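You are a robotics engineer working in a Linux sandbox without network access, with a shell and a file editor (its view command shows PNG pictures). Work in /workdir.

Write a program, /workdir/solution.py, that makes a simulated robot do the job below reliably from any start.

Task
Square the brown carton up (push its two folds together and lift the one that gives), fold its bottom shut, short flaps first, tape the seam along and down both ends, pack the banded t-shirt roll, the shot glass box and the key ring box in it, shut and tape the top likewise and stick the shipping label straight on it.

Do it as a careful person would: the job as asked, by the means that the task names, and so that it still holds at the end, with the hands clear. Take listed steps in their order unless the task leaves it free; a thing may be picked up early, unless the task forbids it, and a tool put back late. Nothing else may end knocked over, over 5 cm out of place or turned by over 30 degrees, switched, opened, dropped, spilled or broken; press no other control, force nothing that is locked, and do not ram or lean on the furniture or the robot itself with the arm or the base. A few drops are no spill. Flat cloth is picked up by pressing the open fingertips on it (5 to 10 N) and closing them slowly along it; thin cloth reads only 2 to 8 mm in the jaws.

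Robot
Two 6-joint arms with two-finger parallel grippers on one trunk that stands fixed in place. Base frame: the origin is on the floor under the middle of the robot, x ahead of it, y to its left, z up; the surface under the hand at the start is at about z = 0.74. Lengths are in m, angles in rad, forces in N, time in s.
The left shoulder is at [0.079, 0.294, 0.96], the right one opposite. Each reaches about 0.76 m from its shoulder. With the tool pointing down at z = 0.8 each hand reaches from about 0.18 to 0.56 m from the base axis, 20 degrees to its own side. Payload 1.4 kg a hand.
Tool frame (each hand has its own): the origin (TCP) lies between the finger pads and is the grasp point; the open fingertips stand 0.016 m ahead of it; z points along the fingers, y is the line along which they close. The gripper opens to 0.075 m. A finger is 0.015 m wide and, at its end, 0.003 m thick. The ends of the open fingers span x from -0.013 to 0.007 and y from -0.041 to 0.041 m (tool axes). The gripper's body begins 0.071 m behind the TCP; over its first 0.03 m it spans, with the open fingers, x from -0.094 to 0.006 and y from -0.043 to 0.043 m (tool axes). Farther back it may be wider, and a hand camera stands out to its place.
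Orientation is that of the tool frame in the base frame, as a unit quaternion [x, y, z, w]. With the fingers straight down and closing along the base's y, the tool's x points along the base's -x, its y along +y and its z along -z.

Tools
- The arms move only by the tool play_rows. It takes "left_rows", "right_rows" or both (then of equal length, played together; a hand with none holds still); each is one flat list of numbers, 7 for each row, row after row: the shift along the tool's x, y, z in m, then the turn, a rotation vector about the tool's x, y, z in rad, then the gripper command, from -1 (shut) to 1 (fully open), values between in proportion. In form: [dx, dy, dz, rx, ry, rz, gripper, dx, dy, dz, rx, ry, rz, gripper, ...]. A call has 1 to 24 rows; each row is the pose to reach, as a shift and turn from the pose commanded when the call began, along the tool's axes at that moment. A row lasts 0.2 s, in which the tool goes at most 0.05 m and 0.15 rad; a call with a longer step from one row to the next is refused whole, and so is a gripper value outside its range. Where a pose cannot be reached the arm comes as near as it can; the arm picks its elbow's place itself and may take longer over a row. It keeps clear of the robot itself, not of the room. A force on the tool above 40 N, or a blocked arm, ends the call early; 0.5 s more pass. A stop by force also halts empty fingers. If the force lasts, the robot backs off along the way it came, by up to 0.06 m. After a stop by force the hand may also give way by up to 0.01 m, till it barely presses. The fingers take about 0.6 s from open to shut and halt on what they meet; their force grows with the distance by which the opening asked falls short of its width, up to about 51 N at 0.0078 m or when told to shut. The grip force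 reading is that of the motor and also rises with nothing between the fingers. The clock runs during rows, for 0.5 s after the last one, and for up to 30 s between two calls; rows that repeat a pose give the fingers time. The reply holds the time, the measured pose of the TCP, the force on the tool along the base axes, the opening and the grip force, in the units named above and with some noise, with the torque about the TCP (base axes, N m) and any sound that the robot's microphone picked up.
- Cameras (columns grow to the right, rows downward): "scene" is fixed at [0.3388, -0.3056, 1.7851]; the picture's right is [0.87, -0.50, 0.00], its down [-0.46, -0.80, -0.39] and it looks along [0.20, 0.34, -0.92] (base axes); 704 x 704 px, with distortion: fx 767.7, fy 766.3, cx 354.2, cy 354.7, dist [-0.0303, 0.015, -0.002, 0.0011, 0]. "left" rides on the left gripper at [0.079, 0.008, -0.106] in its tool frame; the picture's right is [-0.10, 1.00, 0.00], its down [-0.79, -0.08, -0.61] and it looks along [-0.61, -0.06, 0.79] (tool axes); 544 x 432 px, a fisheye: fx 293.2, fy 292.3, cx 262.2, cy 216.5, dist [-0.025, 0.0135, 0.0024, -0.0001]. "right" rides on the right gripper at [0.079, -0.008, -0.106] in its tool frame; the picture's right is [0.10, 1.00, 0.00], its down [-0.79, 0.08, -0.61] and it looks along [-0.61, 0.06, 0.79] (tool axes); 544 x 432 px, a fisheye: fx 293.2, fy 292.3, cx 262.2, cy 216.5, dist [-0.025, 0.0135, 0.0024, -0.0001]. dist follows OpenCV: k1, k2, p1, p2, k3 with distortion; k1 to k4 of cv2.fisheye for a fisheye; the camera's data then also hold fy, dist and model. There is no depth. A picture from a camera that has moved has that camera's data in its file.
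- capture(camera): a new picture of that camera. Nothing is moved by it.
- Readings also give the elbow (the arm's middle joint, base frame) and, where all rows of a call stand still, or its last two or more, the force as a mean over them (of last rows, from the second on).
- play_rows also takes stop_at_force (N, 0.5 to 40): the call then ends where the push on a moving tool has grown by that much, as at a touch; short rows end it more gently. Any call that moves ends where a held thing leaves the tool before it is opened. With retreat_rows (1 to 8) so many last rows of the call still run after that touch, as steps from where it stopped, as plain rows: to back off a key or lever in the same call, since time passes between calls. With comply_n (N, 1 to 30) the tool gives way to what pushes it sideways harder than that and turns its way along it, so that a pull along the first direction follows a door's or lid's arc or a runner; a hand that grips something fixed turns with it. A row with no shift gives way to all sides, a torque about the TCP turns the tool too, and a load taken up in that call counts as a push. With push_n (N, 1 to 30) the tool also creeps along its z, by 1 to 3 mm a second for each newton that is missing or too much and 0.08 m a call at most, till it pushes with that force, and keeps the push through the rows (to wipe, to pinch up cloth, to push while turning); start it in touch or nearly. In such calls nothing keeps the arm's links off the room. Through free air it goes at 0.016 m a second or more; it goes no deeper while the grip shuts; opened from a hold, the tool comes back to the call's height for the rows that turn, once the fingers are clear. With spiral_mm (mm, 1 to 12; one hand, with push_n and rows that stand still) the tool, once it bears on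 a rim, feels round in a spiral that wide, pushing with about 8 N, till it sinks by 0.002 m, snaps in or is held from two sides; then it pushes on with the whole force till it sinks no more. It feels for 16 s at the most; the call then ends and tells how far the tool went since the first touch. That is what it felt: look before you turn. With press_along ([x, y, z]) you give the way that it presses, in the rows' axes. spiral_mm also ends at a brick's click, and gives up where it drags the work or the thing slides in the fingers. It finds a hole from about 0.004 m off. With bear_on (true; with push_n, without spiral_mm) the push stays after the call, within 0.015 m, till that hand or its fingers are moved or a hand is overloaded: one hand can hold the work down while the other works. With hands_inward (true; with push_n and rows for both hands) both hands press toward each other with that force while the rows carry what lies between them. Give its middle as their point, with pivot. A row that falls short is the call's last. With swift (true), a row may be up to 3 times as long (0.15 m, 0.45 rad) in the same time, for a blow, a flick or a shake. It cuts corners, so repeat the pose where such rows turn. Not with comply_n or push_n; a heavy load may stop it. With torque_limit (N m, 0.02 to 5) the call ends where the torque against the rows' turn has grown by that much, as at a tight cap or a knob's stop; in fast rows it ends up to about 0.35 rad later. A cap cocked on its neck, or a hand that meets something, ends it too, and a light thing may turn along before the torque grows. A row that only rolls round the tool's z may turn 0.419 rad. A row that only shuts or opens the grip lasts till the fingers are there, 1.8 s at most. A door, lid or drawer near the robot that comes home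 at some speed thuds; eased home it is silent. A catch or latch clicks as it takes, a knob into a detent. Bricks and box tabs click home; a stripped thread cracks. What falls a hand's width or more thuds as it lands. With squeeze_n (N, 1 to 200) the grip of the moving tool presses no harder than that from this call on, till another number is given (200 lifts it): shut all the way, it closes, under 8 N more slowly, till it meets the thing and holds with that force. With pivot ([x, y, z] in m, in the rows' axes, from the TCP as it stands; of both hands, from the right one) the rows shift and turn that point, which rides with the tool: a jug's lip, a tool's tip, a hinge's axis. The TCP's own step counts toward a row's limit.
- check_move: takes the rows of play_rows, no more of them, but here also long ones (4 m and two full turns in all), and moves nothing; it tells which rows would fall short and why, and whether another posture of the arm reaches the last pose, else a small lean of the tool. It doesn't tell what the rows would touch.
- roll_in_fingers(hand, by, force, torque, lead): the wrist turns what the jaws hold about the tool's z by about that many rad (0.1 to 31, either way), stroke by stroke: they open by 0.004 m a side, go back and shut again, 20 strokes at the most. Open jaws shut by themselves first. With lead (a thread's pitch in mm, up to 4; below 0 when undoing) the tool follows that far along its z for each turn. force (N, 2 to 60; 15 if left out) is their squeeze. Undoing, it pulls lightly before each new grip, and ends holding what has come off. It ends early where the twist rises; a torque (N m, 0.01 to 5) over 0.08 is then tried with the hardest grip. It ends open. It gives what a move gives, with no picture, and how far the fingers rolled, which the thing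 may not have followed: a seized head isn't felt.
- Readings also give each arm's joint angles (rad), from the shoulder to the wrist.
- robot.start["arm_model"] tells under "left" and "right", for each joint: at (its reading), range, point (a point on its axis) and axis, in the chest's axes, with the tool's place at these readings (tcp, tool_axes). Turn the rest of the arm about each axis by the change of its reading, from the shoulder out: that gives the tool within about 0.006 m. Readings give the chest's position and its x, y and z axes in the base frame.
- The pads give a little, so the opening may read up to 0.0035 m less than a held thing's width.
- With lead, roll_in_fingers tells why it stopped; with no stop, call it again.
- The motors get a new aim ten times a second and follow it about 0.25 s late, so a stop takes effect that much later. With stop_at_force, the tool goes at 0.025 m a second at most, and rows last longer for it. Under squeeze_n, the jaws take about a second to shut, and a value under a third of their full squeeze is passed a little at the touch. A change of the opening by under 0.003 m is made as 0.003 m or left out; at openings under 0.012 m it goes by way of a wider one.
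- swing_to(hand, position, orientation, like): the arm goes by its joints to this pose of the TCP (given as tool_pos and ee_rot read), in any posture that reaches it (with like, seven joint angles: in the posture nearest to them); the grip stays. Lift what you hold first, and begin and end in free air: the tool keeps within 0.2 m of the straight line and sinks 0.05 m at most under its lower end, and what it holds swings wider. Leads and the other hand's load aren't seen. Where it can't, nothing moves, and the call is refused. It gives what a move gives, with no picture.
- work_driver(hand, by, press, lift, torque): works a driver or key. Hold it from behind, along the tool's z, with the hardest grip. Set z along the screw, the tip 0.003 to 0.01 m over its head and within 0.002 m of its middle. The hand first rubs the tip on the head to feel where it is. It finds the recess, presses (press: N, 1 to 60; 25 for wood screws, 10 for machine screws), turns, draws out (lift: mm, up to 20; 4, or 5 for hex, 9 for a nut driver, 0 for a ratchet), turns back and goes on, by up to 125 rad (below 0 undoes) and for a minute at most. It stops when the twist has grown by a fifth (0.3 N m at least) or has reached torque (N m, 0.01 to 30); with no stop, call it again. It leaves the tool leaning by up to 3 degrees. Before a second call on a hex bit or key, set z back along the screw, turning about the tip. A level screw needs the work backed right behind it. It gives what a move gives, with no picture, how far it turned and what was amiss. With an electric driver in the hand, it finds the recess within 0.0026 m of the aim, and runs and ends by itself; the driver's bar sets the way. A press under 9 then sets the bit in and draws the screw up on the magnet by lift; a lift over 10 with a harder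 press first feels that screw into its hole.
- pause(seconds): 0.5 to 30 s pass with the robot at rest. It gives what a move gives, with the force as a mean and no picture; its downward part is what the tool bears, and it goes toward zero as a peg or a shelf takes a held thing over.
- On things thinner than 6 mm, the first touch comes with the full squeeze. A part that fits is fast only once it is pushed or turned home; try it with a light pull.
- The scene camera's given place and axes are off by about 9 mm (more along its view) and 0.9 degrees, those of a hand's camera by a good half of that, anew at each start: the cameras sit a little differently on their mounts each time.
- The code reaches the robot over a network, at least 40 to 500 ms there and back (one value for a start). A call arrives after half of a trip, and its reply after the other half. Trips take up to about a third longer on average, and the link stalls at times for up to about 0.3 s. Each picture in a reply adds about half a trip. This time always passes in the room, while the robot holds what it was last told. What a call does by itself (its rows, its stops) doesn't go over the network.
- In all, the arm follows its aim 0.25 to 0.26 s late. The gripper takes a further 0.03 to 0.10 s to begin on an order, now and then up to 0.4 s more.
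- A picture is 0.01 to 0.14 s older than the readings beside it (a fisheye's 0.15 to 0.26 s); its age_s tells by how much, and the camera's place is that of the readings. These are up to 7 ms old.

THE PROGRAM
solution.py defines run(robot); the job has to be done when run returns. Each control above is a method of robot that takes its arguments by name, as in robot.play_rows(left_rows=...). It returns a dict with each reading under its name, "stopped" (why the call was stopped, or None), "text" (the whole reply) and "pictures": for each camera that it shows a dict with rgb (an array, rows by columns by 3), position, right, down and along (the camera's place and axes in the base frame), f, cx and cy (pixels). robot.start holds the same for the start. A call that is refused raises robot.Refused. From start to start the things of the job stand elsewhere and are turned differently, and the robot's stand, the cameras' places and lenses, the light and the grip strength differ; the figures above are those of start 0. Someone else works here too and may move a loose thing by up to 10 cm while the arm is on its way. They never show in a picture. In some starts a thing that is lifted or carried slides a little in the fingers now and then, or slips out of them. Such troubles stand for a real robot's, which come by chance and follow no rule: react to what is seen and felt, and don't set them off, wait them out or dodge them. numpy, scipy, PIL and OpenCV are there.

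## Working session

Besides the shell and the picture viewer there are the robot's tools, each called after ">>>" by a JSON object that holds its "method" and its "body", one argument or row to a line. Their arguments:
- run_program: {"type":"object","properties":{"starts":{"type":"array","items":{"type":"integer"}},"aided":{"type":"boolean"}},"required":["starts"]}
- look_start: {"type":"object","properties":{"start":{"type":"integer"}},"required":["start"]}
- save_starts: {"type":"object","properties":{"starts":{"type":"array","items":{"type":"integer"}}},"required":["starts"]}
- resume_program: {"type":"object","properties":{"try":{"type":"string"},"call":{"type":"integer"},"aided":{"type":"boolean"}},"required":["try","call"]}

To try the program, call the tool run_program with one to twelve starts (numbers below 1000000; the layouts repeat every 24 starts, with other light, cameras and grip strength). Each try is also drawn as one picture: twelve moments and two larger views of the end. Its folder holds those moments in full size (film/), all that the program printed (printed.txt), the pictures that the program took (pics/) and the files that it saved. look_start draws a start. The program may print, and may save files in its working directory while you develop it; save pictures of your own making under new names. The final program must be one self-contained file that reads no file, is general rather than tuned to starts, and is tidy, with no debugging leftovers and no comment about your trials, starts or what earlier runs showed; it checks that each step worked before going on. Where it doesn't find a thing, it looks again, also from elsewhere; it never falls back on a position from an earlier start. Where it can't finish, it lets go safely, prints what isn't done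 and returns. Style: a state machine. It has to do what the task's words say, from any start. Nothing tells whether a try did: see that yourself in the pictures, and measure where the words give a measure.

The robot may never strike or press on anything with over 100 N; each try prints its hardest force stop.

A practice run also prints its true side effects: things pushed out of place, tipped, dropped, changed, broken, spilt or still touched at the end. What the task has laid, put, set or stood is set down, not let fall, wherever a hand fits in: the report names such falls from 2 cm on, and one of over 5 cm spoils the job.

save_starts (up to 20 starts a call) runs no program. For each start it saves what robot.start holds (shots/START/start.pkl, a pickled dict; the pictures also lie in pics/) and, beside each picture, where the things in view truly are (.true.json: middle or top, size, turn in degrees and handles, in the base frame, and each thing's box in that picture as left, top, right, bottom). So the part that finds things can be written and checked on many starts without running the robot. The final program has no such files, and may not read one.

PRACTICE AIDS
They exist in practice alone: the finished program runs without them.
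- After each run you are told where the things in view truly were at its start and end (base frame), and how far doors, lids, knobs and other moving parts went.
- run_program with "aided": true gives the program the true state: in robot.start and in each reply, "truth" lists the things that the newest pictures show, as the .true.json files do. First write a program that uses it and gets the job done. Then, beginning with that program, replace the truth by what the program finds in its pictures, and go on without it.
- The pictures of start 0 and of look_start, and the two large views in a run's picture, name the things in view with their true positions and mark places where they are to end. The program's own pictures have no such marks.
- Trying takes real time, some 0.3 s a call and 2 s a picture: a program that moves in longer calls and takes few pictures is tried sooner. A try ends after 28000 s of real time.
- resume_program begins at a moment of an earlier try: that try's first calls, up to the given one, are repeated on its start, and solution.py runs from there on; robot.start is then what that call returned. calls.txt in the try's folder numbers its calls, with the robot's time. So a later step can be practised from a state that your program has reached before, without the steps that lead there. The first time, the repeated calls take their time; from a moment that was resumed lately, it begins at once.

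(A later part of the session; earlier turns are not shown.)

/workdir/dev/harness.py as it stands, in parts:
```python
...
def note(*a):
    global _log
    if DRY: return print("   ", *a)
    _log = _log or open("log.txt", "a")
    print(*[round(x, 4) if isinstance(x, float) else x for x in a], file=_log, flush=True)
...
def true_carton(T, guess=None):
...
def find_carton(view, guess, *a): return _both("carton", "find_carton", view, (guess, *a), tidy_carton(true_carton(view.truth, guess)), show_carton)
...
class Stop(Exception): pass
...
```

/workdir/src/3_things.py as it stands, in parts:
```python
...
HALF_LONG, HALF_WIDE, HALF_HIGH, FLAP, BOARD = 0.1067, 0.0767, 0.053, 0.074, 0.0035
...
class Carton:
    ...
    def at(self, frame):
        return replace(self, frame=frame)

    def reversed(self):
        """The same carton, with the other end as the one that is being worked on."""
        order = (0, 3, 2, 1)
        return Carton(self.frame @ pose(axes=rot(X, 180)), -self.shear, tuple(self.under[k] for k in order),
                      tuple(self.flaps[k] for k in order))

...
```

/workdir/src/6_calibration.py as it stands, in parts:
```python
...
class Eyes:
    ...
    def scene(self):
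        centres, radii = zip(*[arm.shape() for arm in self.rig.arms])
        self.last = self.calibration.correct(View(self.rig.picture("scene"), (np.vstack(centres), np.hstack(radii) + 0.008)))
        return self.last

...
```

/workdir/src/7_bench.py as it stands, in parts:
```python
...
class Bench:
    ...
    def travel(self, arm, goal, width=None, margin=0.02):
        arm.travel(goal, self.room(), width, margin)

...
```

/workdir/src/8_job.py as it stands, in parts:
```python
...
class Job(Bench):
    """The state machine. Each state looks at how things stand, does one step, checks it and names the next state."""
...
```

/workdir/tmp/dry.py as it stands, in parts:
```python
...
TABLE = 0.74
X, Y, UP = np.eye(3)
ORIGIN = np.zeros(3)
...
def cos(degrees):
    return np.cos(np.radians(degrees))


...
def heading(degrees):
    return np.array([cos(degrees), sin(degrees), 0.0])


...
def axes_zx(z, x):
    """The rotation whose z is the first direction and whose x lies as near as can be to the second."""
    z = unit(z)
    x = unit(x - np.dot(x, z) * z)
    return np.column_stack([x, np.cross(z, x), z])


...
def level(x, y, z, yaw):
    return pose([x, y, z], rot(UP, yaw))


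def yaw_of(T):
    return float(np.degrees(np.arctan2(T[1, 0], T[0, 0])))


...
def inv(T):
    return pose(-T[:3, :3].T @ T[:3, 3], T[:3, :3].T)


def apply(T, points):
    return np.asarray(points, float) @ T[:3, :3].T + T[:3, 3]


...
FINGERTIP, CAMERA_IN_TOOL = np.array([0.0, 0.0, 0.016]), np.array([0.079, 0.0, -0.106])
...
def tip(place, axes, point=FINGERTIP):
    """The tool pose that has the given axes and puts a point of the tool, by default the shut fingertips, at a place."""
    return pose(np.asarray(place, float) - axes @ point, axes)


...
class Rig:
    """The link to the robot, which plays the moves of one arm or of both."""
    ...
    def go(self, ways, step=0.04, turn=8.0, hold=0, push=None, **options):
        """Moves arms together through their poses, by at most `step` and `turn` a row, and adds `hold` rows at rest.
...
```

>>> {"method": "resume_program", "body": {
  "try": "107_start21",
  "call": 330,
  "aided": true
}}

```text
start 21: the program ran to its end; ended at 806 s after 27 calls; force stops 0; side effects: none; picture: runs/108_start21/film.png
truly, at the start (base frame, m): brown carton middle [0.49, 0.123, 0.742], turned -69.0 degrees; banded t-shirt roll middle [0.304, 0.324, 0.76], turned -118.0 degrees; brown carton inside top [0.449, 0.107, 0.818], turned -69.0 degrees; shot glass box middle [0.379, -0.121, 0.762], turned 1.0 degrees; key ring box middle [0.526, -0.218, 0.753], turned 67.0 degrees; shipping label middle [0.65, -0.19, 0.815], turned -94.0 degrees; brown carton left bottom flap middle [0.4, 0.121, 0.748], turned to 0.0 degrees (shut 90.0, open 0.0); brown carton front bottom flap middle [0.407, 0.091, 0.742], turned to 0.0 degrees (shut 90.0, open 0.0); brown carton left wall middle [0.48, 0.151, 0.748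], turned to 2.0 degrees (shut 90.0, open 0.0); silicone wrap middle [0.472, -0.398, 0.772], turned -90.0 degrees; silicone wrap middle [0.472, -0.315, 0.772], turned -90.0 degrees; brown carton left top flap middle [0.559, 0.181, 0.748], turned to 0.0 degrees (shut 90.0, open 0.0); brown carton front top flap middle [0.573, 0.154, 0.742], turned to 0.0 degrees (shut 90.0, open 0.0); silicone wrap middle [0.555, -0.398, 0.772], turned -90.0 degrees; oven rack middle [0.532, -0.54, 0.799], turned -90.0 degrees; white shot glass middle [0.467, -0.676, 0.78], turned -90.0 degrees
truly, at the end (base frame, m): brown carton middle [0.352, 0.116, 0.792], turned 8.0 degrees; banded t-shirt roll middle [0.304, 0.324, 0.76], turned -118.0 degrees; brown carton inside top [0.362, 0.04, 0.748], turned 8.0 degrees; shot glass box middle [0.281, -0.319, 0.762], turned 14.0 degrees; key ring box middle [0.322, -0.402, 0.753], turned 0.0 degrees; shipping label middle [0.65, -0.19, 0.815], turned -94.0 degrees; brown carton front top flap middle [0.353, 0.109, 0.881], turned to 10.5 degrees (shut 90.0, open 0.0); brown carton back top flap middle [0.374, -0.031, 0.881], turned to 7.6 degrees (shut 90.0, open 0.0); brown carton back wall middle [0.374, -0.036, 0.792], turned to 90.7 degrees (shut 90.0, open 0.0); brown carton back bottom flap middle [0.369, 0.002, 0.742], turned to 90.1 degrees (shut 90.0, open 0.0); brown carton front bottom flap middle [0.357, 0.078, 0.742], turned to 90.1 degrees (shut 90.0, open 0.0); brown carton left top flap middle [0.257, 0.026, 0.877], turned to 0.1 degrees (shut 90.0, open 0.0); brown carton left wall middle [0.257, 0.026, 0.792], turned to 89.3 degrees (shut 90.0, open 0.0); brown carton right top flap middle [0.469, 0.055, 0.877], turned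 to -0.0 degrees (shut 90.0, open 0.0); brown carton left bottom flap middle [0.295, 0.031, 0.746], turned to 89.8 degrees (shut 90.0, open 0.0); brown carton right wall middle [0.469, 0.055, 0.792], turned to 89.3 degrees (shut 90.0, open 0.0)
truly, parts that move: brown carton left bottom flap turns from 90 (shut) to 0 (open) degrees: 0 at the start, -2.6 to 99.4 on the way, 89.8 at the end; brown carton front bottom flap turns from 90 (shut) to 0 (open) degrees: 0 at the start, -5.2 to 90.3 on the way, 90.1 at the end; brown carton left wall turns from 90 (shut) to 0 (open) degrees: 2 at the start, 2 to 135 on the way, 89.3 at the end; brown carton left top flap turns from 90 (shut) to 0 (open) degrees: 0 at the start, 0 to 0.1 on the way, 0.1 at the end; brown carton front top flap turns from 90 (shut) to 0 (open) degrees: 0 at the start, -1.1 to 25.1 on the way, 10.5 at the end; brown carton back bottom flap turns from 90 (shut) to 0 (open) degrees: 0 at the start, -8.1 to 90.3 on the way, 90.1 at the end; brown carton right bottom flap turns from 90 (shut) to 0 (open) degrees: -0 at the start, -0.1 to 90.9 on the way, 89.8 at the end; brown carton back wall turns from 90 (shut) to 0 (open) degrees: 178 at the start, 45 to 178 on the way, 90.7 at the end
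```

```bash
cd /workdir/runs/108_start21; cut -c1-250 log.txt; cut -c1-170 moves.txt; cd /workdir; dev/pic 2>/dev/null | head -3; cat dev/pic
```

```text
== turn_over #330 t=758
  #331 scene find_carton c [0.428 0.015 0.865] yaw 23.4 up 1.00 shear 1 flaps [90. 90. 90. 90.] | off [-2.1  0.  -1.2] -0.1 shear 0 flaps [ 0. -0.  0. -0.] (6.1s)
roll #337 [ 0.442 -0.002  0.852] z [-0.678 -0.218  0.702] x [0.664 0.228 0.712] [0. 6. 0. 1.] [90. 90.  0. 90.] [array([ 6., 78., 53.]), array([  5., -75.,  46.])]
roll #339 [ 0.418 -0.024  0.903] z [-0.591 -0.169  0.789] x [0.759 0.215 0.614] [0. 8. 0. 1.] [90. 90.  0. 90.] [array([ 5., 75., 55.]), array([ 10., -76.,  47.])]
roll #341 [ 0.377 -0.031  0.931] z [-0.101  0.006  0.995] x [0.962 0.257 0.097] [0. 6. 0. 1.] [90. 90.  0. 90.] [array([ 5., 76., 53.]), array([ 11., -76.,  49.])]
roll #343 [ 0.334 -0.025  0.974] z [0.531 0.153 0.833] x [ 0.818  0.163 -0.551] [0. 6. 0. 1.] [90. 90.  0. 90.] [array([ 6., 76., 53.]), array([ 11., -77.,  53.])]
roll #345 [ 0.325 -0.011  0.986] z [0.843 0.18  0.508] x [ 0.5    0.088 -0.861] [0. 5. 0. 1.] [90. 90. 90. 90.] [array([ 5., 76., 53.]), array([  4., -77.,  55.])]
roll #347 [0.328 0.003 0.985] z [0.973 0.18  0.142] x [ 0.131  0.069 -0.989] [90.  5.  0.  1.] [90. 90. 90. 90.] [array([ 5., 77., 52.]), array([  2., -77.,  56.])]
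roll #349 [0.328 0.018 0.974] z [-0.919 -0.14   0.368] x [ 0.373 -0.012  0.928] [90. 90. 90. 90.] [0. 4. 0. 1.] [array([ -5.,  77., -51.]), array([ -0., -77., -57.])]
   >> #350 heard: thud
roll #351 [0.364 0.044 0.792] z [0.001 0.    1.   ] x [ 0.996  0.093 -0.001] [-0. 12.  0.  9.] [ 0. 90. 90. 90.] [array([ -1.,  68., 116.]), array([  3., -82.,  98.])]
roll #353 [0.364 0.044 0.792] z [0.001 0.    1.   ] x [ 0.996  0.092 -0.001] [-0. 25.  0. 20.] [ 0. 90. 90. 90.] [array([-7., 64., 80.]), array([ -2., -69.,  71.])]
  check rolled #354 c [0.364 0.044 0.792] yaw 5.3 up 1.00 shear -1 flaps [-0. 25.  0. 20.] 
  #357 scene find_carton c [0.359 0.039 0.793] yaw 8.1 up 1.00 shear -1 flaps [-2. 12.  4.  8.] | off [-3.6 -0.7  0.7] 0.4 shear 0 flaps [-2.  2.  4.  1.] (2.3s)
== END pack #357 t=806
#332 turn_over 2080 l 13 at [380 128 831] F [0 1 1] q [ 0.24  0.25  0.    2.61 -0.58  0.85 -0.65] gap 0.0597
#333 turn_over 2080 r 11 at [471 -99 834] F [-3  1  1] q [ 0.16  0.93  0.    1.32  0.78  0.59 -0.06] gap 0.0
#334 turn_over 2081 l 3 at [388 102 829] F [-3  2 -1] q [ 0.32  0.3   0.    2.55 -0.61  0.91 -0.58] gap 0.0597
#334 turn_over 2081 r 3 at [458 -72 829] F [ 4  0 -1] q [0.23 0.9  0.   1.41 0.64 0.59 0.05] gap 0.0
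#335 turn_over 2082 l 7 at [390  99 832] F [-5 12 -2] q [ 0.33  0.3   0.    2.55 -0.62  0.91 -0.59] gap 0.0597 STRAIN [  31  -10  -46 -139  -82    1] 57
#335 turn_over 2082 r 7 at [457 -68 831] F [  2 -10  -2] q [0.24 0.9  0.   1.42 0.62 0.59 0.06] gap 0.0 STRAIN [  61   -2    9   41 -119   31] 54
#336 turn_over 2083 l 7 at [379  76 897] F [-7 10  0] q [ 0.35  0.14  0.    2.61 -0.75  0.8  -0.45] gap 0.0597 STRAIN [  30   -9  -32 -100  -55    6] 40
#336 turn_over 2083 r 7 at [439 -96 897] F [  5 -10  -2] q [0.18 0.69 0.   1.51 0.78 0.59 0.02] gap 0.0 STRAIN [  58  -13   16   44 -121   28] 53
#338 turn_over 2083 l 7 at [364  55 952] F [-5 11 -4] q [ 0.35  0.04  0.    2.61 -0.85  0.68 -0.18] gap 0.0597 STRAIN [ 20   3 -28 -72 -16   5] 22
#338 turn_over 2083 r 7 at [ 419 -116  955] F [  4 -10   0] q [0.14 0.52 0.   1.54 0.94 0.58 0.  ] gap 0.0 STRAIN [  54  -11   10   41 -121   35] 49
#340 turn_over 2083 l 7 at [353  59 983] F [-5 11  0] q [ 0.26  0.09  0.    2.55 -0.95  0.51  0.46] gap 0.0597
#340 turn_over 2083 r 7 at [ 402 -115  991] F [ 11 -12   0] q [0.14 0.38 0.   1.61 0.92 0.58 0.09] gap 0.0 STRAIN [  50  -15    9   38 -112   34] 46
#342 turn_over 2083 l 7 at [ 347   74 1012] F [-2  9 -1] q [ 0.18  0.17  0.    2.49 -1.03  0.35  1.2 ] gap 0.0597
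#342 turn_over 2083 r 7 at [ 387 -103 1022] F [  5 -11   0] q [0.17 0.23 0.   1.69 0.83 0.6  0.27] gap 0.0 STRAIN [  50  -11    8   12 -104   36] 43
#344 turn_over 2083 l 6 at [ 354   89 1007] F [-5 11  0] q [ 0.12  0.29  0.    2.5  -1.19  0.31  1.67] gap 0.0597
#344 turn_over 2083 r 6 at [ 387  -89 1019] F [  5 -12   1] q [0.21 0.17 0.   1.8  0.63 0.65 0.45] gap 0.0 STRAIN [ 53  -4   6  -3 -99  32] 43
#346 turn_over 2083 l 6 at [361 103 992] F [-1  9 -3] q [ 0.08  0.28  0.    2.5  -0.92  0.3   1.81] gap 0.0597
#346 turn_over 2083 r 6 at [394 -76 996] F [  4 -11   0] q [0.25 0.14 0.   1.94 0.38 0.72 0.61] gap 0.0 STRAIN [  52   -5   -5   -7 -112   30] 47
#348 turn_over 2083 l 6 at [361 117 959] F [-3  7 -4] q [ 0.04  0.27  0.    2.47 -0.38  0.31  1.83] gap 0.0597
#348 turn_over 2083 r 6 at [387 -64 956] F [  2 -12  -1] q [0.29 0.16 0.   2.09 0.15 0.76 0.68] gap 0.0 STRAIN [  59    1   -4  -35 -107   42] 48
#350 turn_over 2083 l 6 at [355 127 914] F [-3  6  2] q [0.   0.37 0.   2.4  0.04 0.36 1.78] gap 0.0597
#350 turn_over 2083 r 6 at [372 -51 899] F [  1 -10  -1] q [ 0.34  0.26  0.    2.23 -0.1   0.78  0.71] gap 0.0 STRAIN [  47   -7   -7  -51 -108   40] 47
#352 turn_over 2083 l 6 at [349 121 879] F [-3 11  7] q [ 0.03  0.44  0.    2.45 -0.1   0.44  1.8 ] gap 0.0597 STRAIN [ 37  19  -8  15  73 -18] 17
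#352 turn_over 2083 r 6 at [366 -39 870] F [  4 -11   5] q [ 0.36  0.38  0.    2.31 -0.39  0.71  0.75] gap 0.0
#355 turn_over 2086 l 5 at [352 133 851] F [0 2 2] q [ 0.01  0.46  0.    2.46 -0.07  0.57  1.78] gap 0.0597
#355 turn_over 2086 r 5 at [366 -52 847] F [ 0 -1  0] q [ 0.34  0.41  0.    2.33 -0.36  0.77  0.73] gap 0.0
#356 turn_over 2087 l 2 at [348 160 846] F [-4 -4  3] q [-0.09  0.47  0.    2.41  0.13  0.57  1.58] gap 0.0597
#356 turn_over 2087 r 2 at [364 -80 841] F [-1  1 -4] q [ 0.26  0.4   0.    2.33 -0.25  0.72  0.62] gap 0.0
#!/usr/bin/env python3
# pic run cols scale call... -> tmp/a.png ; scene pictures are cropped to the work area
import sys
exec(open('/workdir/dev/lib.py').read())
run=sys.argv[1]; d=[x for x in glob.glob('/workdir/runs/%03d_*'%int(run.split(':')[0])) if ':' not in run or x.endswith('start'+run.split(':')[1])][0]
R={r['n']:r for r in records(d) if r['kind']=='view'}; ims=[]; sc=float(sys.argv[3])
for n in sys.argv[4:]:
    r=R[int(n)]; v=view_of(r); im=v.rgb
    if r['camera']=='scene':
        c=r['carton']; u=v.project(c[1][:3,3] if c else [0.42,0.03,0.8]).astype(int); h=int(globals().get('H',150))
        im=im[max(u[1]-h,0):u[1]+h,max(u[0]-h,0):u[0]+h]
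    else: im=cv2.resize(im[::-1,::-1],None,fx=0.6,fy=0.6,interpolation=cv2.INTER_AREA)
    ims.append(label_im(cv2.resize(im,None,fx=sc,fy=sc,interpolation=cv2.INTER_CUBIC),n))
sheet('a',ims,int(sys.argv[2]),0.8)
```

```bash
cd /workdir; grep -h "gun_grip\|slip\|left the tool" runs/107_start21/log.txt runs/103_start21/log.txt | cut -c1-100; cat > x/roll1.py <<'EOF'
STOP_AT="pack"
_p3=Rig.play
def rollcheck():
    view=JOB.eyes.scene(); c=true_carton(view.truth,JOB.carton)
    if c is not None:
        F=c.frame
        if c.flaps[1]<45: F=c.reversed().frame
        l,r=JOB.arms; w=l.opening/2
        tips=[apply(inv(F)@l.at,FINGERTIP+[x,y,0]) for y in (-w,w) for x in (-0.013,0.007)]+[apply(inv(F)@r.at,FINGERTIP+[x,0,0]) for x in (-0.013,0.007)]
        note("roll #%d"%view.n,"z",F[:3,2].round(2),"fl %.0f"%min(max(c.flaps[1],c.flaps[3]),max(c.under[1],c.under[3])),*[str((1000*t).round().astype(int)).replace('  ',' ') for t in tips])
def _p4(self,paths,pushes=None,**o):
    n=len(next(iter(paths.values())))
    if JOB.state!="turn_over" or n<40: return _p3(self,paths,pushes,**o)
    rollcheck()
    for part in [range(0,2),range(2,4),range(4,6),range(6,8)]:
        _p3(self,{a:[p[k] for k in part] for a,p in paths.items()},{a:[p[k] for k in part] for a,p in pushes.items()},**o)
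        rollcheck()
    raise Stop()
Rig.play=_p4
EOF
dev/build 107:21:330 x/roll1.py
```

```text
  #292 gun_grip: roller off [ 0.4 -0.4  0.2]
  #295 gun_grip: roller off [ 0.5 -0.4 -0.9]
  #303 gun_grip: roller off [0.9 0.1 0.2]
  #309 gun_grip: roller off [-0.2  0.3 -0.2]
  #337 gun_grip: roller off [-0.3 -0.3  3.1]
  #340 gun_grip: roller off [-0.5  0.2  3.2]
  #348 gun_grip: roller off [-0.3  0.3  4.6]
  #354 gun_grip: roller off [-1.3  0.5  3.3]
  #517 gun_grip: roller off [ 1.8 -0.5  1.4]
  #520 gun_grip: roller off [ 2.1 -0.1  3.2]
  #528 gun_grip: roller off [2.1 0.1 2.4]
  #534 gun_grip: roller off [0.9 0.2 2.3]
resume 107_start21 call 330 ck_0330_turn_over.pkl
```

>>> {"method": "resume_program", "body": {
  "try": "107_start21",
  "call": 330,
  "aided": true
}}

```text
start 21: the program ran to its end; ended at 785 s after 14 calls; force stops 0; side effects: carton is still touched; carton back is still touched; carton front top is still touched; picture: runs/109_start21/film.png
truly, at the start (base frame, m): brown carton middle [0.49, 0.123, 0.742], turned -69.0 degrees; banded t-shirt roll middle [0.304, 0.324, 0.76], turned -118.0 degrees; brown carton inside top [0.449, 0.107, 0.818], turned -69.0 degrees; shot glass box middle [0.379, -0.121, 0.762], turned 1.0 degrees; key ring box middle [0.526, -0.218, 0.753], turned 67.0 degrees; shipping label middle [0.65, -0.19, 0.815], turned -94.0 degrees; brown carton left bottom flap middle [0.4, 0.121, 0.748], turned to 0.0 degrees (shut 90.0, open 0.0); brown carton front bottom flap middle [0.407, 0.091, 0.742], turned to 0.0 degrees (shut 90.0, open 0.0); brown carton left wall middle [0.48, 0.151, 0.748], turned to 2.0 degrees (shut 90.0, open 0.0); silicone wrap middle [0.472, -0.398, 0.772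], turned -90.0 degrees; silicone wrap middle [0.472, -0.315, 0.772], turned -90.0 degrees; brown carton left top flap middle [0.559, 0.181, 0.748], turned to 0.0 degrees (shut 90.0, open 0.0); brown carton front top flap middle [0.573, 0.154, 0.742], turned to 0.0 degrees (shut 90.0, open 0.0); silicone wrap middle [0.555, -0.398, 0.772], turned -90.0 degrees; oven rack middle [0.532, -0.54, 0.799], turned -90.0 degrees; white shot glass middle [0.467, -0.676, 0.78], turned -90.0 degrees
truly, at the end (base frame, m): brown carton middle [0.411, 0.068, 0.901], turned -162.0 degrees; banded t-shirt roll middle [0.304, 0.324, 0.76], turned -118.0 degrees; shot glass box middle [0.281, -0.319, 0.762], turned 14.0 degrees; shipping label middle [0.65, -0.19, 0.815], turned -94.0 degrees; brown carton back wall middle [0.467, -0.075, 0.907], turned to 90.7 degrees (shut 90.0, open 0.0); brown carton back top flap middle [0.393, -0.105, 0.867], turned to 0.6 degrees (shut 90.0, open 0.0); brown carton front top flap middle [0.338, 0.038, 0.861], turned to -0.2 degrees (shut 90.0, open 0.0); brown carton front bottom flap middle [0.467, 0.05, 0.924], turned to 90.2 degrees (shut 90.0, open 0.0); brown carton back bottom flap middle [0.494, -0.023, 0.928], turned to 90.2 degrees (shut 90.0, open 0.0); brown carton right bottom flap middle [0.448, 0.002, 0.986], turned to 89.9 degrees (shut 90.0, open 0.0); brown carton right wall middle [0.393, -0.019, 0.999], turned to 89.3 degrees (shut 90.0, open 0.0); brown carton right top flap middle [0.323, -0.047, 0.961], turned to -0.0 degrees (shut 90.0, open 0.0); brown carton left wall middle [0.485, 0.011, 0.808], turned to 89.3 degrees (shut 90.0, open 0.0); brown carton left top flap middle [0.414, -0.018, 0.77], turned to 0.1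 degrees (shut 90.0, open 0.0); silicone wrap middle [0.472, -0.315, 0.772], turned -90.0 degrees; silicone wrap middle [0.555, -0.315, 0.772], turned -90.0 degrees
truly, parts that move: brown carton left bottom flap turns from 90 (shut) to 0 (open) degrees: 0 at the start, 0 to 90 on the way, 89.9 at the end; brown carton front bottom flap turns from 90 (shut) to 0 (open) degrees: 0 at the start, 0 to 90.3 on the way, 90.2 at the end; brown carton left wall turns from 90 (shut) to 0 (open) degrees: 2 at the start, 2 to 89.3 on the way, 89.3 at the end; brown carton left top flap turns from 90 (shut) to 0 (open) degrees: 0 at the start, 0 to 0.1 on the way, 0.1 at the end; brown carton front top flap turns from 90 (shut) to 0 (open) degrees: 0 at the start, -0.2 to 0 on the way, -0.2 at the end; brown carton right wall turns from 90 (shut) to 0 (open) degrees: 89.3 at the start, 89.3 to 89.3 on the way, 89.3 at the end; brown carton right bottom flap turns from 90 (shut) to 0 (open) degrees: 90 at the start, 89.9 to 90 on the way, 89.9 at the end; brown carton right top flap turns from 90 (shut) to 0 (open) degrees: -0 at the start, -0 to -0 on the way, -0 at the end
```

```bash
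cd /workdir; cut -c1-250 runs/109_start21/log.txt; dev/pic 109:21 3 1.5 336 338 340 342 344
```

```text
== turn_over #330 t=758
  #331 scene find_carton c [0.427 0.015 0.865] yaw 23.4 up 1.00 shear 0 flaps [90. 90. 90. 90.] | off [-2.5 -0.1 -1.2] -0.1 shear -0 flaps [ 0. -0.  0. -0.] (6.3s)
roll #336 z [0. 0. 1.] fl 1 [-35 72 -36] [-32 82 -53] [ 25 72 -28] [ 27 81 -45] [ 6 -77 -41] [-13 -73 -44]
roll #338 z [0.09 0.08 0.99] fl 1 [-36 73 -35] [-32 82 -52] [ 21 72 -20] [ 26 82 -37] [ 6 -77 -39] [-13 -73 -44]
roll #340 z [0.33 0.14 0.93] fl 1 [-34 73 -40] [-25 81 -56] [ 19 73 -11] [ 28 80 -27] [ 5 -77 -34] [-12 -73 -43]
roll #342 z [0.57 0.24 0.79] fl 1 [-34 74 -46] [-20 80 -59] [ 8 73 -3] [ 21 80 -16] [ 3 -78 -29] [-11 -74 -43]
roll #344 z [0.83 0.34 0.45] fl 1 [-35 74 -49] [-16 80 -55] [-16 73  8] [ 2 80 2] [ -4 -78 -24] [-10 -74 -42]
== END turn_over #344 t=784
```

View /workdir/tmp/a.png

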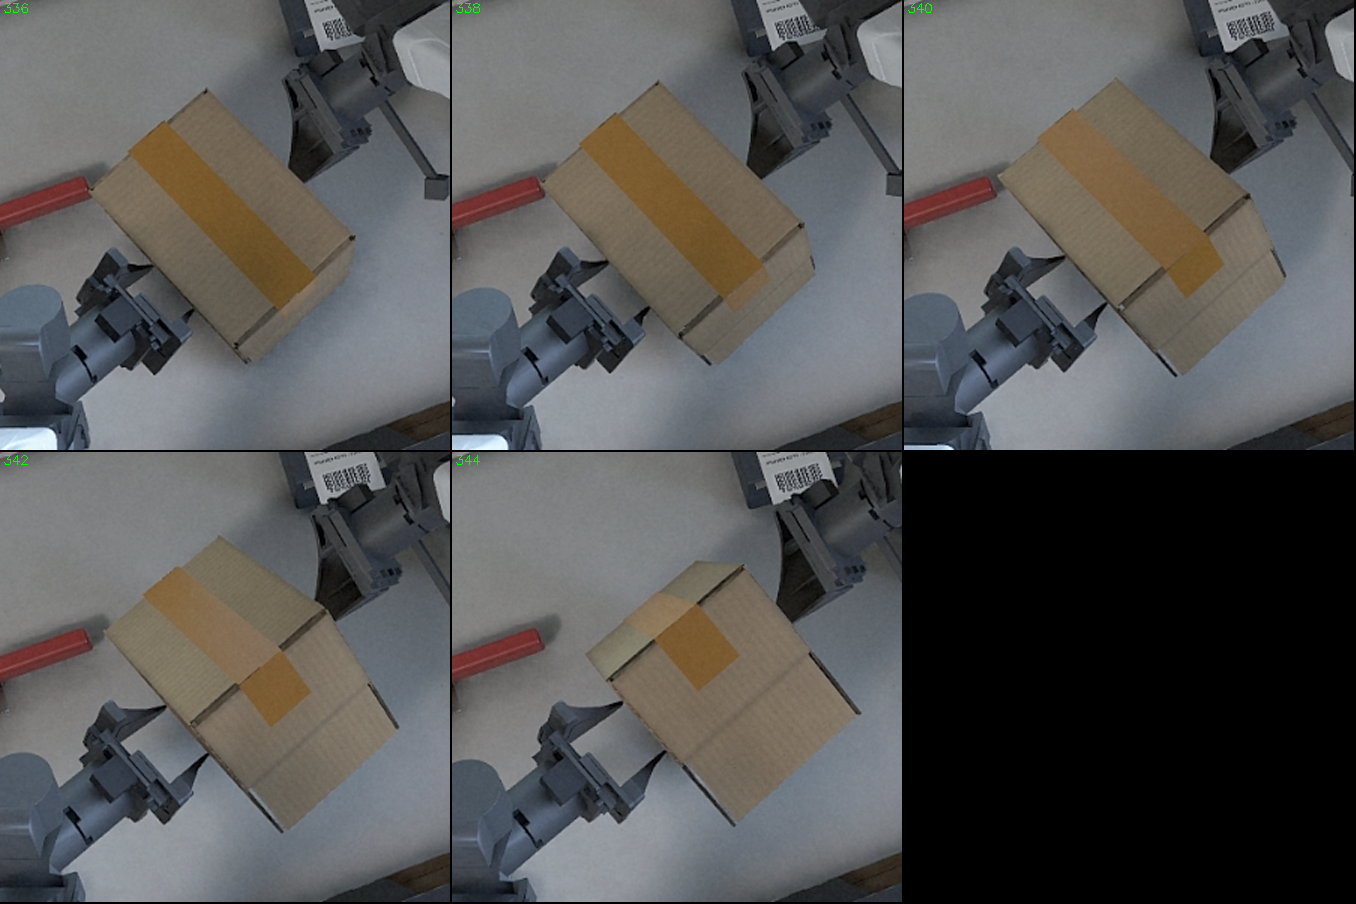

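```bash
cd /workdir
cat > x/roll2.py <<'EOF'
STOP_AT="pack"
E,ZK,PRESS=0.012,0.038,11
def rollcheck():
    view=JOB.eyes.scene(); c=true_carton(view.truth,JOB.carton)
    if c is not None:
        F=c.frame
        if c.flaps[1]>45: F=c.reversed().frame
        tips=[apply(inv(F)@r.at,FINGERTIP+[0.007,0,0]) for r in JOB.arms]
        note("roll #%d"%view.n,F[:3,3],"tilt %.0f"%np.degrees(np.arctan2(F[0,2]/np.cos(np.arctan2(F[1,2],F[0,2]+1e-9)%np.pi if 0 else 0.2),-F[2,2])),"fl",np.round(np.minimum(c.flaps,c.under)),*[str((1000*t).round().astype(int)).replace('  ',' ') for t in tips])
def turn_over(self):
    F=self.find_carton().frame
    def fingers(arm,stop,out=0.0):
        axes=axes_zx([0.23,-0.82*arm.side,-0.52],-X)
        return level(*stop)@tip([0,arm.side*(HALF_WIDE+out),0],axes,FINGERTIP+0.007*X)
    def press(arm,stop): return -PRESS*arm.side*heading(stop[3]+90)+0.5*UP
    first=np.array([*apply(F,[E,0,-ZK]),yaw_of(F)])
    stops=[(0.43,0.01,0.87,20),(0.425,0.015,0.89,16),(0.42,0.02,0.90,12),(0.415,0.03,0.915,8),(0.41,0.04,0.915,5),(0.405,0.04,0.885,5),(0.375,0.04,0.865,5),(0.348,0.04,0.83,5)]
    for arm in self.arms: self.travel(arm,fingers(arm,first,0.03),0.0)
    self.rig.go({arm:fingers(arm,first) for arm in self.arms},step=0.01)
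    self.rig.go({},hold=2,push={arm:press(arm,first) for arm in self.arms})
    rollcheck()
    for stop in stops:
        self.rig.go({arm:fingers(arm,stop) for arm in self.arms},step=0.008,push={arm:press(arm,stop) for arm in self.arms})
        rollcheck()
    self.rig.go({},push=dict.fromkeys(self.arms,ORIGIN))
    self.rig.go({arm:fingers(arm,stops[-1],0.03) for arm in self.arms},step=0.015)
    rollcheck()
    self.carton=self.carton.reversed().at(level(0.36,0.04,TABLE+HALF_HIGH,5))
    self.find_carton()
    return "pack"
Job.turn_over=turn_over
EOF
dev/build 107:21:330 x/roll2.py
```

```text
resume 107_start21 call 330 ck_0330_turn_over.pkl
```

>>> {"method": "resume_program", "body": {
  "try": "107_start21",
  "call": 330,
  "aided": true
}}

```text
start 21: the program ran to its end; ended at 801 s after 26 calls; force stops 0; side effects: none; picture: runs/110_start21/film.png
truly, at the start (base frame, m): brown carton middle [0.49, 0.123, 0.742], turned -69.0 degrees; banded t-shirt roll middle [0.304, 0.324, 0.76], turned -118.0 degrees; brown carton inside top [0.449, 0.107, 0.818], turned -69.0 degrees; shot glass box middle [0.379, -0.121, 0.762], turned 1.0 degrees; key ring box middle [0.526, -0.218, 0.753], turned 67.0 degrees; shipping label middle [0.65, -0.19, 0.815], turned -94.0 degrees; brown carton left bottom flap middle [0.4, 0.121, 0.748], turned to 0.0 degrees (shut 90.0, open 0.0); brown carton front bottom flap middle [0.407, 0.091, 0.742], turned to 0.0 degrees (shut 90.0, open 0.0); brown carton left wall middle [0.48, 0.151, 0.748], turned to 2.0 degrees (shut 90.0, open 0.0); silicone wrap middle [0.472, -0.398, 0.772], turned -90.0 degrees; silicone wrap middle [0.472, -0.315, 0.772], turned -90.0 degrees; brown carton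 left top flap middle [0.559, 0.181, 0.748], turned to 0.0 degrees (shut 90.0, open 0.0); brown carton front top flap middle [0.573, 0.154, 0.742], turned to 0.0 degrees (shut 90.0, open 0.0); silicone wrap middle [0.555, -0.398, 0.772], turned -90.0 degrees; oven rack middle [0.532, -0.54, 0.799], turned -90.0 degrees; white shot glass middle [0.467, -0.676, 0.78], turned -90.0 degrees
truly, at the end (base frame, m): brown carton middle [0.344, 0.115, 0.792], turned 11.0 degrees; banded t-shirt roll middle [0.304, 0.324, 0.76], turned -118.0 degrees; brown carton inside top [0.358, 0.04, 0.748], turned 11.0 degrees; shot glass box middle [0.281, -0.319, 0.762], turned 14.0 degrees; shipping label middle [0.65, -0.19, 0.815], turned -94.0 degrees; brown carton back top flap middle [0.374, -0.035, 0.881], turned to 0.6 degrees (shut 90.0, open 0.0); brown carton front top flap middle [0.344, 0.115, 0.881], turned to -0.3 degrees (shut 90.0, open 0.0); brown carton back wall middle [0.375, -0.035, 0.792], turned to 90.7 degrees (shut 90.0, open 0.0); brown carton front bottom flap middle [0.351, 0.078, 0.742], turned to 90.2 degrees (shut 90.0, open 0.0); brown carton back bottom flap middle [0.367, 0.002, 0.742], turned to 90.1 degrees (shut 90.0, open 0.0); brown carton left top flap middle [0.254, 0.019, 0.877], turned to 0.0 degrees (shut 90.0, open 0.0); brown carton left wall middle [0.254, 0.019, 0.792], turned to 89.3 degrees (shut 90.0, open 0.0); brown carton left bottom flap middle [0.292, 0.027, 0.746], turned to 89.8 degrees (shut 90.0, open 0.0); brown carton right top flap middle [0.464, 0.06, 0.877], turned to 0.1 degrees (shut 90.0, open 0.0); brown carton right wall middle [0.464, 0.06, 0.792], turned to 89.3 degrees (shut 90.0, open 0.0); brown carton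 right bottom flap middle [0.427, 0.053, 0.746], turned to 89.8 degrees (shut 90.0, open 0.0)
truly, parts that move: brown carton left bottom flap turns from 90 (shut) to 0 (open) degrees: 0 at the start, 0 to 90 on the way, 89.8 at the end; brown carton front bottom flap turns from 90 (shut) to 0 (open) degrees: 0 at the start, 0 to 90.3 on the way, 90.2 at the end; brown carton left wall turns from 90 (shut) to 0 (open) degrees: 2 at the start, 2 to 89.3 on the way, 89.3 at the end; brown carton left top flap turns from 90 (shut) to 0 (open) degrees: 0 at the start, 0 to 0 on the way, 0 at the end; brown carton front top flap turns from 90 (shut) to 0 (open) degrees: 0 at the start, -0.3 to 0 on the way, -0.3 at the end; brown carton right wall turns from 90 (shut) to 0 (open) degrees: 89.3 at the start, 89.3 to 89.3 on the way, 89.3 at the end; brown carton right bottom flap turns from 90 (shut) to 0 (open) degrees: 90 at the start, 89.8 to 90 on the way, 89.8 at the end; brown carton back bottom flap turns from 90 (shut) to 0 (open) degrees: 90.3 at the start, 90.1 to 90.3 on the way, 90.1 at the end
```

```bash
cd /workdir; cut -c1-200 runs/110_start21/log.txt; cut -c1-120 runs/110_start21/moves.txt | head -12
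```

```text
== turn_over #330 t=758
  #331 scene find_carton c [0.427 0.015 0.865] yaw 23.4 up 1.00 shear 0 flaps [90. 90. 90. 90.] | off [-2.5 -0.1 -1.2] -0.1 shear -0 flaps [ 0. -0.  0. -0.] (6.1s)
roll #336 [0.43  0.016 0.867] tilt 0 fl [ 0. -0.  0.  1.] [ 8 -76 36] [ 9 73 38]
roll #338 [0.409 0.003 0.897] tilt 20 fl [ 0. -0.  0.  1.] [ 8 -76 34] [11 74 32]
roll #340 [0.393 0.004 0.908] tilt 41 fl [ 0. -0.  0.  1.] [ 9 -77 34] [13 74 32]
roll #342 [0.439 0.023 0.863] tilt -160 fl [ 0. -0.  0.  1.] [-10 77 40] [ -7 -73 44]
roll #344 [0.411 0.024 0.871] tilt 169 fl [ 0. -0.  0.  1.] [-7 76 43] [ -7 -74 48]
roll #346 [0.409 0.036 0.871] tilt 169 fl [ 0. -0.  0.  1.] [-7 77 43] [ -7 -74 48]
roll #348 [0.406 0.035 0.845] tilt 170 fl [ 0. -0.  0.  1.] [-7 77 43] [ -7 -74 47]
roll #350 [0.374 0.036 0.821] tilt 170 fl [ 0. -0.  0.  1.] [-7 77 44] [ -8 -74 47]
roll #352 [0.361 0.039 0.794] tilt -180 fl [ 0. -0.  0.  1.] [-8 77 43] [ -8 -74 47]
roll #355 [0.359 0.04  0.792] tilt 180 fl [ 0. -0.  0.  1.] [ -3 106 36] [ -19 -104  38]
  #356 scene find_carton c [0.356 0.039 0.793] yaw 11.0 up 1.00 shear -1 flaps [-2. -1.  4.  0.] | off [-3.7 -0.7  0.7] -0.0 shear -0 flaps [-2. -1.  4. -0.] (2.1s)
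== END pack #356 t=800
#332 turn_over 2421 l 24 at [394 134 838] F [0 0 1] q [ 0.11  0.38  0.    2.55 -0.65  0.92  0.95] gap 0.0
#333 turn_over 2421 r 11 at [490 -91 838] F [-1  0  0] q [ 0.18  1.    0.    1.17  0.85  0.6  -0.03] gap 0.0
#334 turn_over 2422 l 3 at [403 107 837] F [-3  2  1] q [ 0.19  0.42  0.    2.5  -0.67  0.99  1.02] gap 0.0
#334 turn_over 2422 r 3 at [478 -64 834] F [11  0 -2] q [0.24 0.97 0.   1.26 0.7  0.6  0.07] gap 0.0
#335 turn_over 2423 l 6 at [404 103 839] F [-4 11 -2] q [ 0.2   0.42  0.    2.5  -0.69  0.98  1.02] gap 0.0 STRAIN [ 32 
#335 turn_over 2423 r 6 at [475 -60 839] F [ 2 -9 -1] q [0.24 0.96 0.   1.26 0.71 0.59 0.07] gap 0.0 STRAIN [  60    1  
#337 turn_over 2426 l 6 at [395  95 874] F [-5 10 -6] q [ 0.22  0.28  0.    2.45 -0.45  0.95  1.  ] gap 0.0 STRAIN [ 28 
#337 turn_over 2426 r 6 at [466 -69 883] F [14 -9  0] q [0.22 0.79 0.   1.4  0.67 0.59 0.13] gap 0.0 STRAIN [ 54 -12  31
#339 turn_over 2426 l 3 at [393  99 892] F [-6  8 -6] q [ 0.19  0.23  0.    2.37 -0.25  0.87  0.9 ] gap 0.0 STRAIN [  25
#339 turn_over 2426 r 3 at [455 -68 907] F [ 12 -10   0] q [0.22 0.64 0.   1.58 0.5  0.59 0.29] gap 0.0 STRAIN [ 58   5 
#341 turn_over 2426 l 2 at [393 106 901] F [-1  7 -4] q [ 0.16  0.23  0.    2.3  -0.12  0.8   0.8 ] gap 0.0 STRAIN [ 27 
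#341 turn_over 2426 r 2 at [447 -64 916] F [11 -9  0] q [0.24 0.54 0.   1.72 0.34 0.63 0.42] gap 0.0 STRAIN [ 55  -3   7
```

```bash
cd /workdir; cat src/5_eyes_carton.py
```

```text
# ------------------------------------------------------------------------------------------------- seeing the carton

FOLDINGS = ((0, 0, 0, 0), (48, 0, 48, 0), (87, 42, 87, 0), (87, 50, 87, 50), (90, 90, 90, 90))


def boards(carton):
    """The four flaps at the worked end, the four at the other and the four walls, each as a corner and two sides."""
    ends, found = (carton, carton.reversed()), []
    for end, k in itertools.product(ends, range(4)):
        found.append((end.flap(k), 0.105 if k in LONG_FLAPS else 0.073, FLAP))
    for k in range(4):
        found.append((carton.hinge(k), *((0.105, -0.102) if k in LONG_FLAPS else (0.075, -0.094))))
    return np.array([(T[:3, 3] - half * T[:3, 0], 2 * half * T[:3, 0], height * T[:3, 2]) for T, half, height in found])


def edge_points(shapes):
    """Points along the boards' edges and the steps between them, by board, edge (crease, free edge, both sides) and point."""
    corner, u, v = np.moveaxis(shapes, 1, 0)
    starts, sides = np.stack([corner, corner + v, corner, corner + u], 1), np.stack([u, u, v, v], 1)
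    points = starts[:, :, None] + sides[:, :, None] * ((np.arange(8) + 0.5) / 8)[:, None]
    return points, np.broadcast_to(sides[:, :, None] / 8, points.shape)


def first_hit(eye, points, shapes):
    """Where the rays to the points first meet one of the boards, as a share of their length."""
    corner, u, v = np.moveaxis(shapes, 1, 0)
    local = np.linalg.inv(np.stack([u, v, np.cross(u, v)], -1))
    start, rays = np.einsum("bij,bj->bi", local, eye - corner), np.einsum("bij,nj->nbi", local, points - eye)
    share = -start[:, 2] / (rays[..., 2] + 1e-12)
    inside = (np.abs(start[:, :2] + share[..., None] * rays[..., :2] - 0.5) < 0.51).all(-1)
    return np.where(inside & (share > 0), share, np.inf).min(1)


def seam_taped(view, carton):
    """The share of the seam, as far as it is in sight, that shows amber between the two long flaps."""
    points = apply(carton.frame, grid(np.linspace(-0.098, 0.098, 25), (-0.045, -0.01, 0.01, 0.045), [HALF_HIGH])).reshape(-1, 4, 3)
    brown, shown = view.sample(view.brown, points), view.shows(points).all(1)
    return float(np.mean((brown[:, 1:3].min(1) - brown[:, ::3].max(1) > 0.25)[shown])) if shown.sum() > 8 else 0.0


def card_map(view, carton):
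    """For each pixel, how much it looks like card in the open: browner than the table around and not much darker."""
    ring = apply(level(*carton.frame[:2, 3], TABLE, 0), [0.22 * heading(a) for a in range(0, 360, 10)])
    ring = ring[view.shows(ring)] if view.shows(ring).any() else ring
    light, brown = view.tones[..., 0] - np.percentile(view.sample(view.tones, ring)[:, 0], 60), view.brown - np.median(view.sample(view.brown, ring))
    return np.clip(np.minimum((light + 1.3) / 0.3, (brown - 0.1) / 0.25), 0, 1).astype(np.float32)


def misfit(view, carton, card):
    """A cost for the area where the picture has no card though a flap should show, or has it though the floor should."""
    if not carton.standing:
        return 0.0
    patches = [(carton.flap(k) @ pose([0, -0.002, FLAP / 2], rot(X, 90)), 0.065, 0.03, 1) for k in range(4)]
    patches.append((level(*carton.frame[:2, 3], TABLE + 0.012, yaw_of(carton.frame)), 0.085, 0.055, 0))
    shapes, area = boards(carton), 0.0
    for T, half_length, half_width, wanted in patches:
        points = apply(T, grid(np.linspace(-half_length, half_length, 7), np.linspace(-half_width, half_width, 5), [0]))
        shown = (first_hit(view.eye, points, shapes) > 0.998) & view.shows(points)
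        area += max(unit(view.eye - T[:3, 3]) @ T[:3, 2], 0) * 0.011 * np.mean(shown * np.abs(wanted - view.sample(card, points)))
    return 30 * area


class Sketch:
    """The edges that a carton would show in a view, and how the picture changes across each of them."""

    OFFSETS = np.linspace(-0.016, 0.016, 33)

    def __init__(self, view, carton):
        self.view, self.carton, shapes = view, carton, boards(carton)
        points, steps = edge_points(shapes)
        marked, cut, faint = np.zeros((3, *points.shape[:3]), bool)
        marked[:8, 1:], cut[:8, 1] = True, True
        faint[:8, 2:], faint[4:8], faint[:4, 1] = True, carton.standing, np.array(carton.flaps)[:, None] > 89
        normals, lengthwise = (np.repeat(unit(v), 32, 0) for v in (np.cross(shapes[:, 1], shapes[:, 2]), shapes[:, 2]))
        points, steps = points.reshape(-1, 3), steps.reshape(-1, 3)
        if carton.standing:
            shapes = np.vstack([shapes, [(shapes[6, 0] * [1, 1, 0] + TABLE * UP, shapes[6, 1], shapes[4, 0] + shapes[4, 1] - shapes[6, 0])]])
        rays = unit(points - view.eye)
        across = np.cross(steps, rays) + 1e-9
        free = [np.isinf(first_hit(view.eye, points + side * 0.004 * unit(across), shapes)) for side in (1, -1)]
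        in_front = (1 - first_hit(view.eye, points, shapes)) * np.linalg.norm(points - view.eye, axis=1) < 0.003
        self.used = used = np.flatnonzero(in_front & (marked.ravel() | free[0] | free[1]) & view.shows(points))
        self.rim, self.cut = (free[0] != free[1])[used], (cut.ravel() & ((lengthwise * rays).sum(1) < -0.5))[used]
        self.needed = self.rim | ~faint.ravel()[used]
        self.across, self.steps = unit(across[used]) * np.where(free[0][used], 1, -1)[:, None], steps[used]
        thickness = (self.rim & ~self.cut) * BOARD / 2 * np.abs((self.across * normals[used]).sum(1))
        self.points, lengths = points[used] + self.across * thickness[:, None], np.linalg.norm(across[used], axis=1)
        # Edges that fall on the same line in the picture share its worth.
        gaps = (rays[used] - rays[used, None]) * np.linalg.norm(self.points - view.eye, axis=1)[:, None, None]
        aside = (gaps * self.across[:, None]).sum(-1)
        lengthways = np.sqrt(np.maximum((gaps ** 2).sum(-1) - aside ** 2, 0))
        overlap = np.clip((lengths + lengths[:, None]) / 2 - lengthways, 0, np.minimum(lengths, lengths[:, None]))
        self.lengths = lengths ** 2 / (overlap * np.clip(2 - np.abs(aside) / 0.003, 0, 1) * (self.across @ self.across.T) ** 2).sum(1)

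    def strengths(self, offsets):
        """For each point and offset across its edge, how clear an edge shows there, from 0 to 1. The outline parts brown
        from grey, a cut edge shows its dark flutes, and any other edge is a step in brightness."""
        def tones_at(shift):
            points = self.points[:, None] + (offsets + shift)[:, None] * self.across[:, None]
            return np.moveaxis(self.view.sample(self.view.tones, points + np.linspace(-0.4, 0.4, 6)[:, None, None, None] * self.steps[:, None]).mean(0), -1, 0)

        (light_in, red_in, yellow_in), (light_out, red_out, yellow_out) = tones_at(-0.0015), tones_at(0.0015)
        fall, step = yellow_in - yellow_out + (red_in - red_out) / 2, np.abs(light_in - light_out)
        beside = np.array([tones_at(-0.0035)[0], tones_at(0.0035)[0]])
        flutes = 0.75 * beside.min(0) + 0.25 * beside.max(0) - tones_at(0)[0]
        strength = np.maximum(np.where(self.rim[:, None], fall / 0.22, step / 0.2), 0)
        strength = np.where(self.cut[:, None], np.maximum(0.4 * strength, flutes / 0.12), strength)
        return strength ** 2 / (1 + strength ** 2)

    def support(self, least=0.3):
        """The length of the edges that the picture bears out, less a cost for those that should show and do not, and the
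        share of these that do."""
        needed = self.lengths * self.needed
        if needed.sum() < least:
            return -1.0, 0.0
        clear = self.strengths(np.array([-0.0015, 0, 0.0015])).max(1)
        return np.where(self.needed, clear - 0.4, np.maximum(clear - 0.4, 0)) @ self.lengths, clear @ needed / needed.sum()

    def placed_best(self, reach, turn):
        """The carton shifted and turned, within the limits, to where its outline best parts brown from grey."""
        F, rim = self.carton.frame, np.flatnonzero(self.rim)[::2]
        shifts = np.arange(-reach, reach + 0.001, 0.01)
        spots, brown = grid(F[0, 3] + shifts, F[1, 3] + shifts, np.arange(-turn, turn + 1, 6)), self.view.brown
        inner, outer = (self.view.sample(brown, placed(self.points[rim] + side * self.across[rim] - F[:3, 3] * [1, 1, 0], spots)) for side in (-0.008, 0.008))
        x, y, yaw = spots[np.argmax(np.clip(inner - outer, -0.2, 0.6) @ self.lengths[rim] - 0.1 * np.linalg.norm(spots[:, :2] - F[:2, 3], axis=1))]
        return self.carton.at(pose([x, y, F[2, 3]], rot(UP, yaw) @ F[:3, :3]))

    def fitted(self, blur):
        """The carton changed a little, so that its edges fall on those in the picture that are within about `blur`."""
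        carton, F = self.carton, self.carton.frame
        shut, stiff = min(carton.flaps) >= 90, carton.shear > 85 or min(carton.under) >= 90
        spread = np.array([0.02, 0.02, 10, 0.5 if shut or stiff else 10, *[5 if carton.standing and not shut else 0.3] * 4])

        def changed(dx, dy, turn, shear, *flaps):
            spot = F[0, 3] + dx, F[1, 3] + dy, yaw_of(F) + turn
            frame = level(*spot[:2], F[2, 3], spot[2]) if carton.standing else lying(*spot, carton.shear + shear).frame
            return Carton(frame, min(carton.shear + shear, FLAT_SHEAR + 1), tuple(np.clip(np.add(carton.flaps, flaps), -30, 91).tolist()), carton.under)

        shapes = [edge_points(boards(changed(*change)))[0].reshape(-1, 3)[self.used] for change in np.vstack([np.zeros(8), -0.02 * np.diag(spread)])]
        slopes = np.column_stack([((shapes[0] - shape) * self.across).sum(1) / 0.02 for shape in shapes[1:]])
        strengths, change = self.strengths(self.OFFSETS) ** 2, np.zeros(8)
        for width in np.geomspace(blur, 0.0012, 12):
            pull = strengths * np.exp(-0.5 * ((self.OFFSETS - (slopes @ change)[:, None]) / width) ** 2)
            weights = self.lengths * pull.sum(1) / (pull.sum(1) + 0.4) / 0.02 / width ** 2
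            targets = pull @ self.OFFSETS / (pull.sum(1) + 1e-9)
            change = np.linalg.solve(slopes.T * weights @ slopes + 3 * np.eye(8), slopes.T @ (weights * targets))
        return changed(*change * spread)


def match_carton(view, guess, reach, turn):
    """Fits a carton to a view. Returns how well it matches, the share of its edges that show, and the carton."""
    sketch = Sketch(view, guess)
    if sketch.lengths[sketch.rim].sum() < 0.25:
        return -1.0, 0.0, guess
    carton = Sketch(view, sketch.placed_best(reach, turn)).fitted(0.007)
    card = card_map(view, carton)

    def worth(k, angle):
        folded = carton.folded(k, angle)
        return Sketch(view, folded).support()[0] - misfit(view, folded, card) + 0.03 * np.exp(-((angle - guess.flaps[k]) / 20) ** 2)

    for blur in (0.004, 0.002):
        if min(guess.flaps) > 75 and seam_taped(view, carton) > 0.5:
            carton = replace(carton, flaps=(90.0,) * 4)
        elif carton.standing:
            for k in LONG_FLAPS + SHORT_FLAPS:
                over = max(carton.flaps[i] for i in LONG_FLAPS) * (k in SHORT_FLAPS)
                angles = [84 + over / 15] if over > 20 else [carton.flaps[k], *range(-9, 91, 3)]
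                carton = carton.folded(k, max(angles, key=lambda angle: worth(k, angle)))
        carton = Sketch(view, carton).fitted(blur)
    score, share = Sketch(view, carton).support()
    return score - misfit(view, carton, card), share, carton


def find_held_shut(view, guess):
    """The carton while a hand holds its flaps down and hides part of it."""
    carton = guess
    for blur in (0.008, 0.004, 0.002):
        carton = replace(Sketch(view, carton).fitted(blur), flaps=guess.flaps)
    return carton if Sketch(view, carton).support(0.18)[1] > 0.4 else None


def find_carton(view, guess):
    """The carton: about as it is guessed to be, else farther off, else in any other way that it may have come to rest."""
    x, y, yaw = *guess.frame[:2, 3], yaw_of(guess.frame)
    ends = [c.at(level(x, y, TABLE + (HALF_HIGH if min(c.under) > 75 else 0.125), yaw)) for c in (guess, guess.reversed())
            if min(c.under) > 75 or max(c.under) < 20]
    on_side = [lying(x, y, yaw, shear) for shear in (FLAT_SHEAR, 73, 60, 46, 32, 17, 2, -13) if max(guess.flaps + guess.under) < 20]
    likely, matches = [guess] if guess.standing else on_side, []
    refolded = [replace(guess, flaps=flaps) for flaps in FOLDINGS if guess.standing]
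    for shapes, reach, turn, enough in ((likely, 0.04, 18, 0.7), (likely, 0.15, 42, 0.68), (refolded, 0.15, 42, 0.58), (ends + on_side, 0.15, 90, 0.58)):
        matches += [match_carton(view, shape, reach, turn) for shape in shapes]
        _, share, carton = max(matches, key=lambda match: match[0])
        if share > enough:
            return carton
    return None
```

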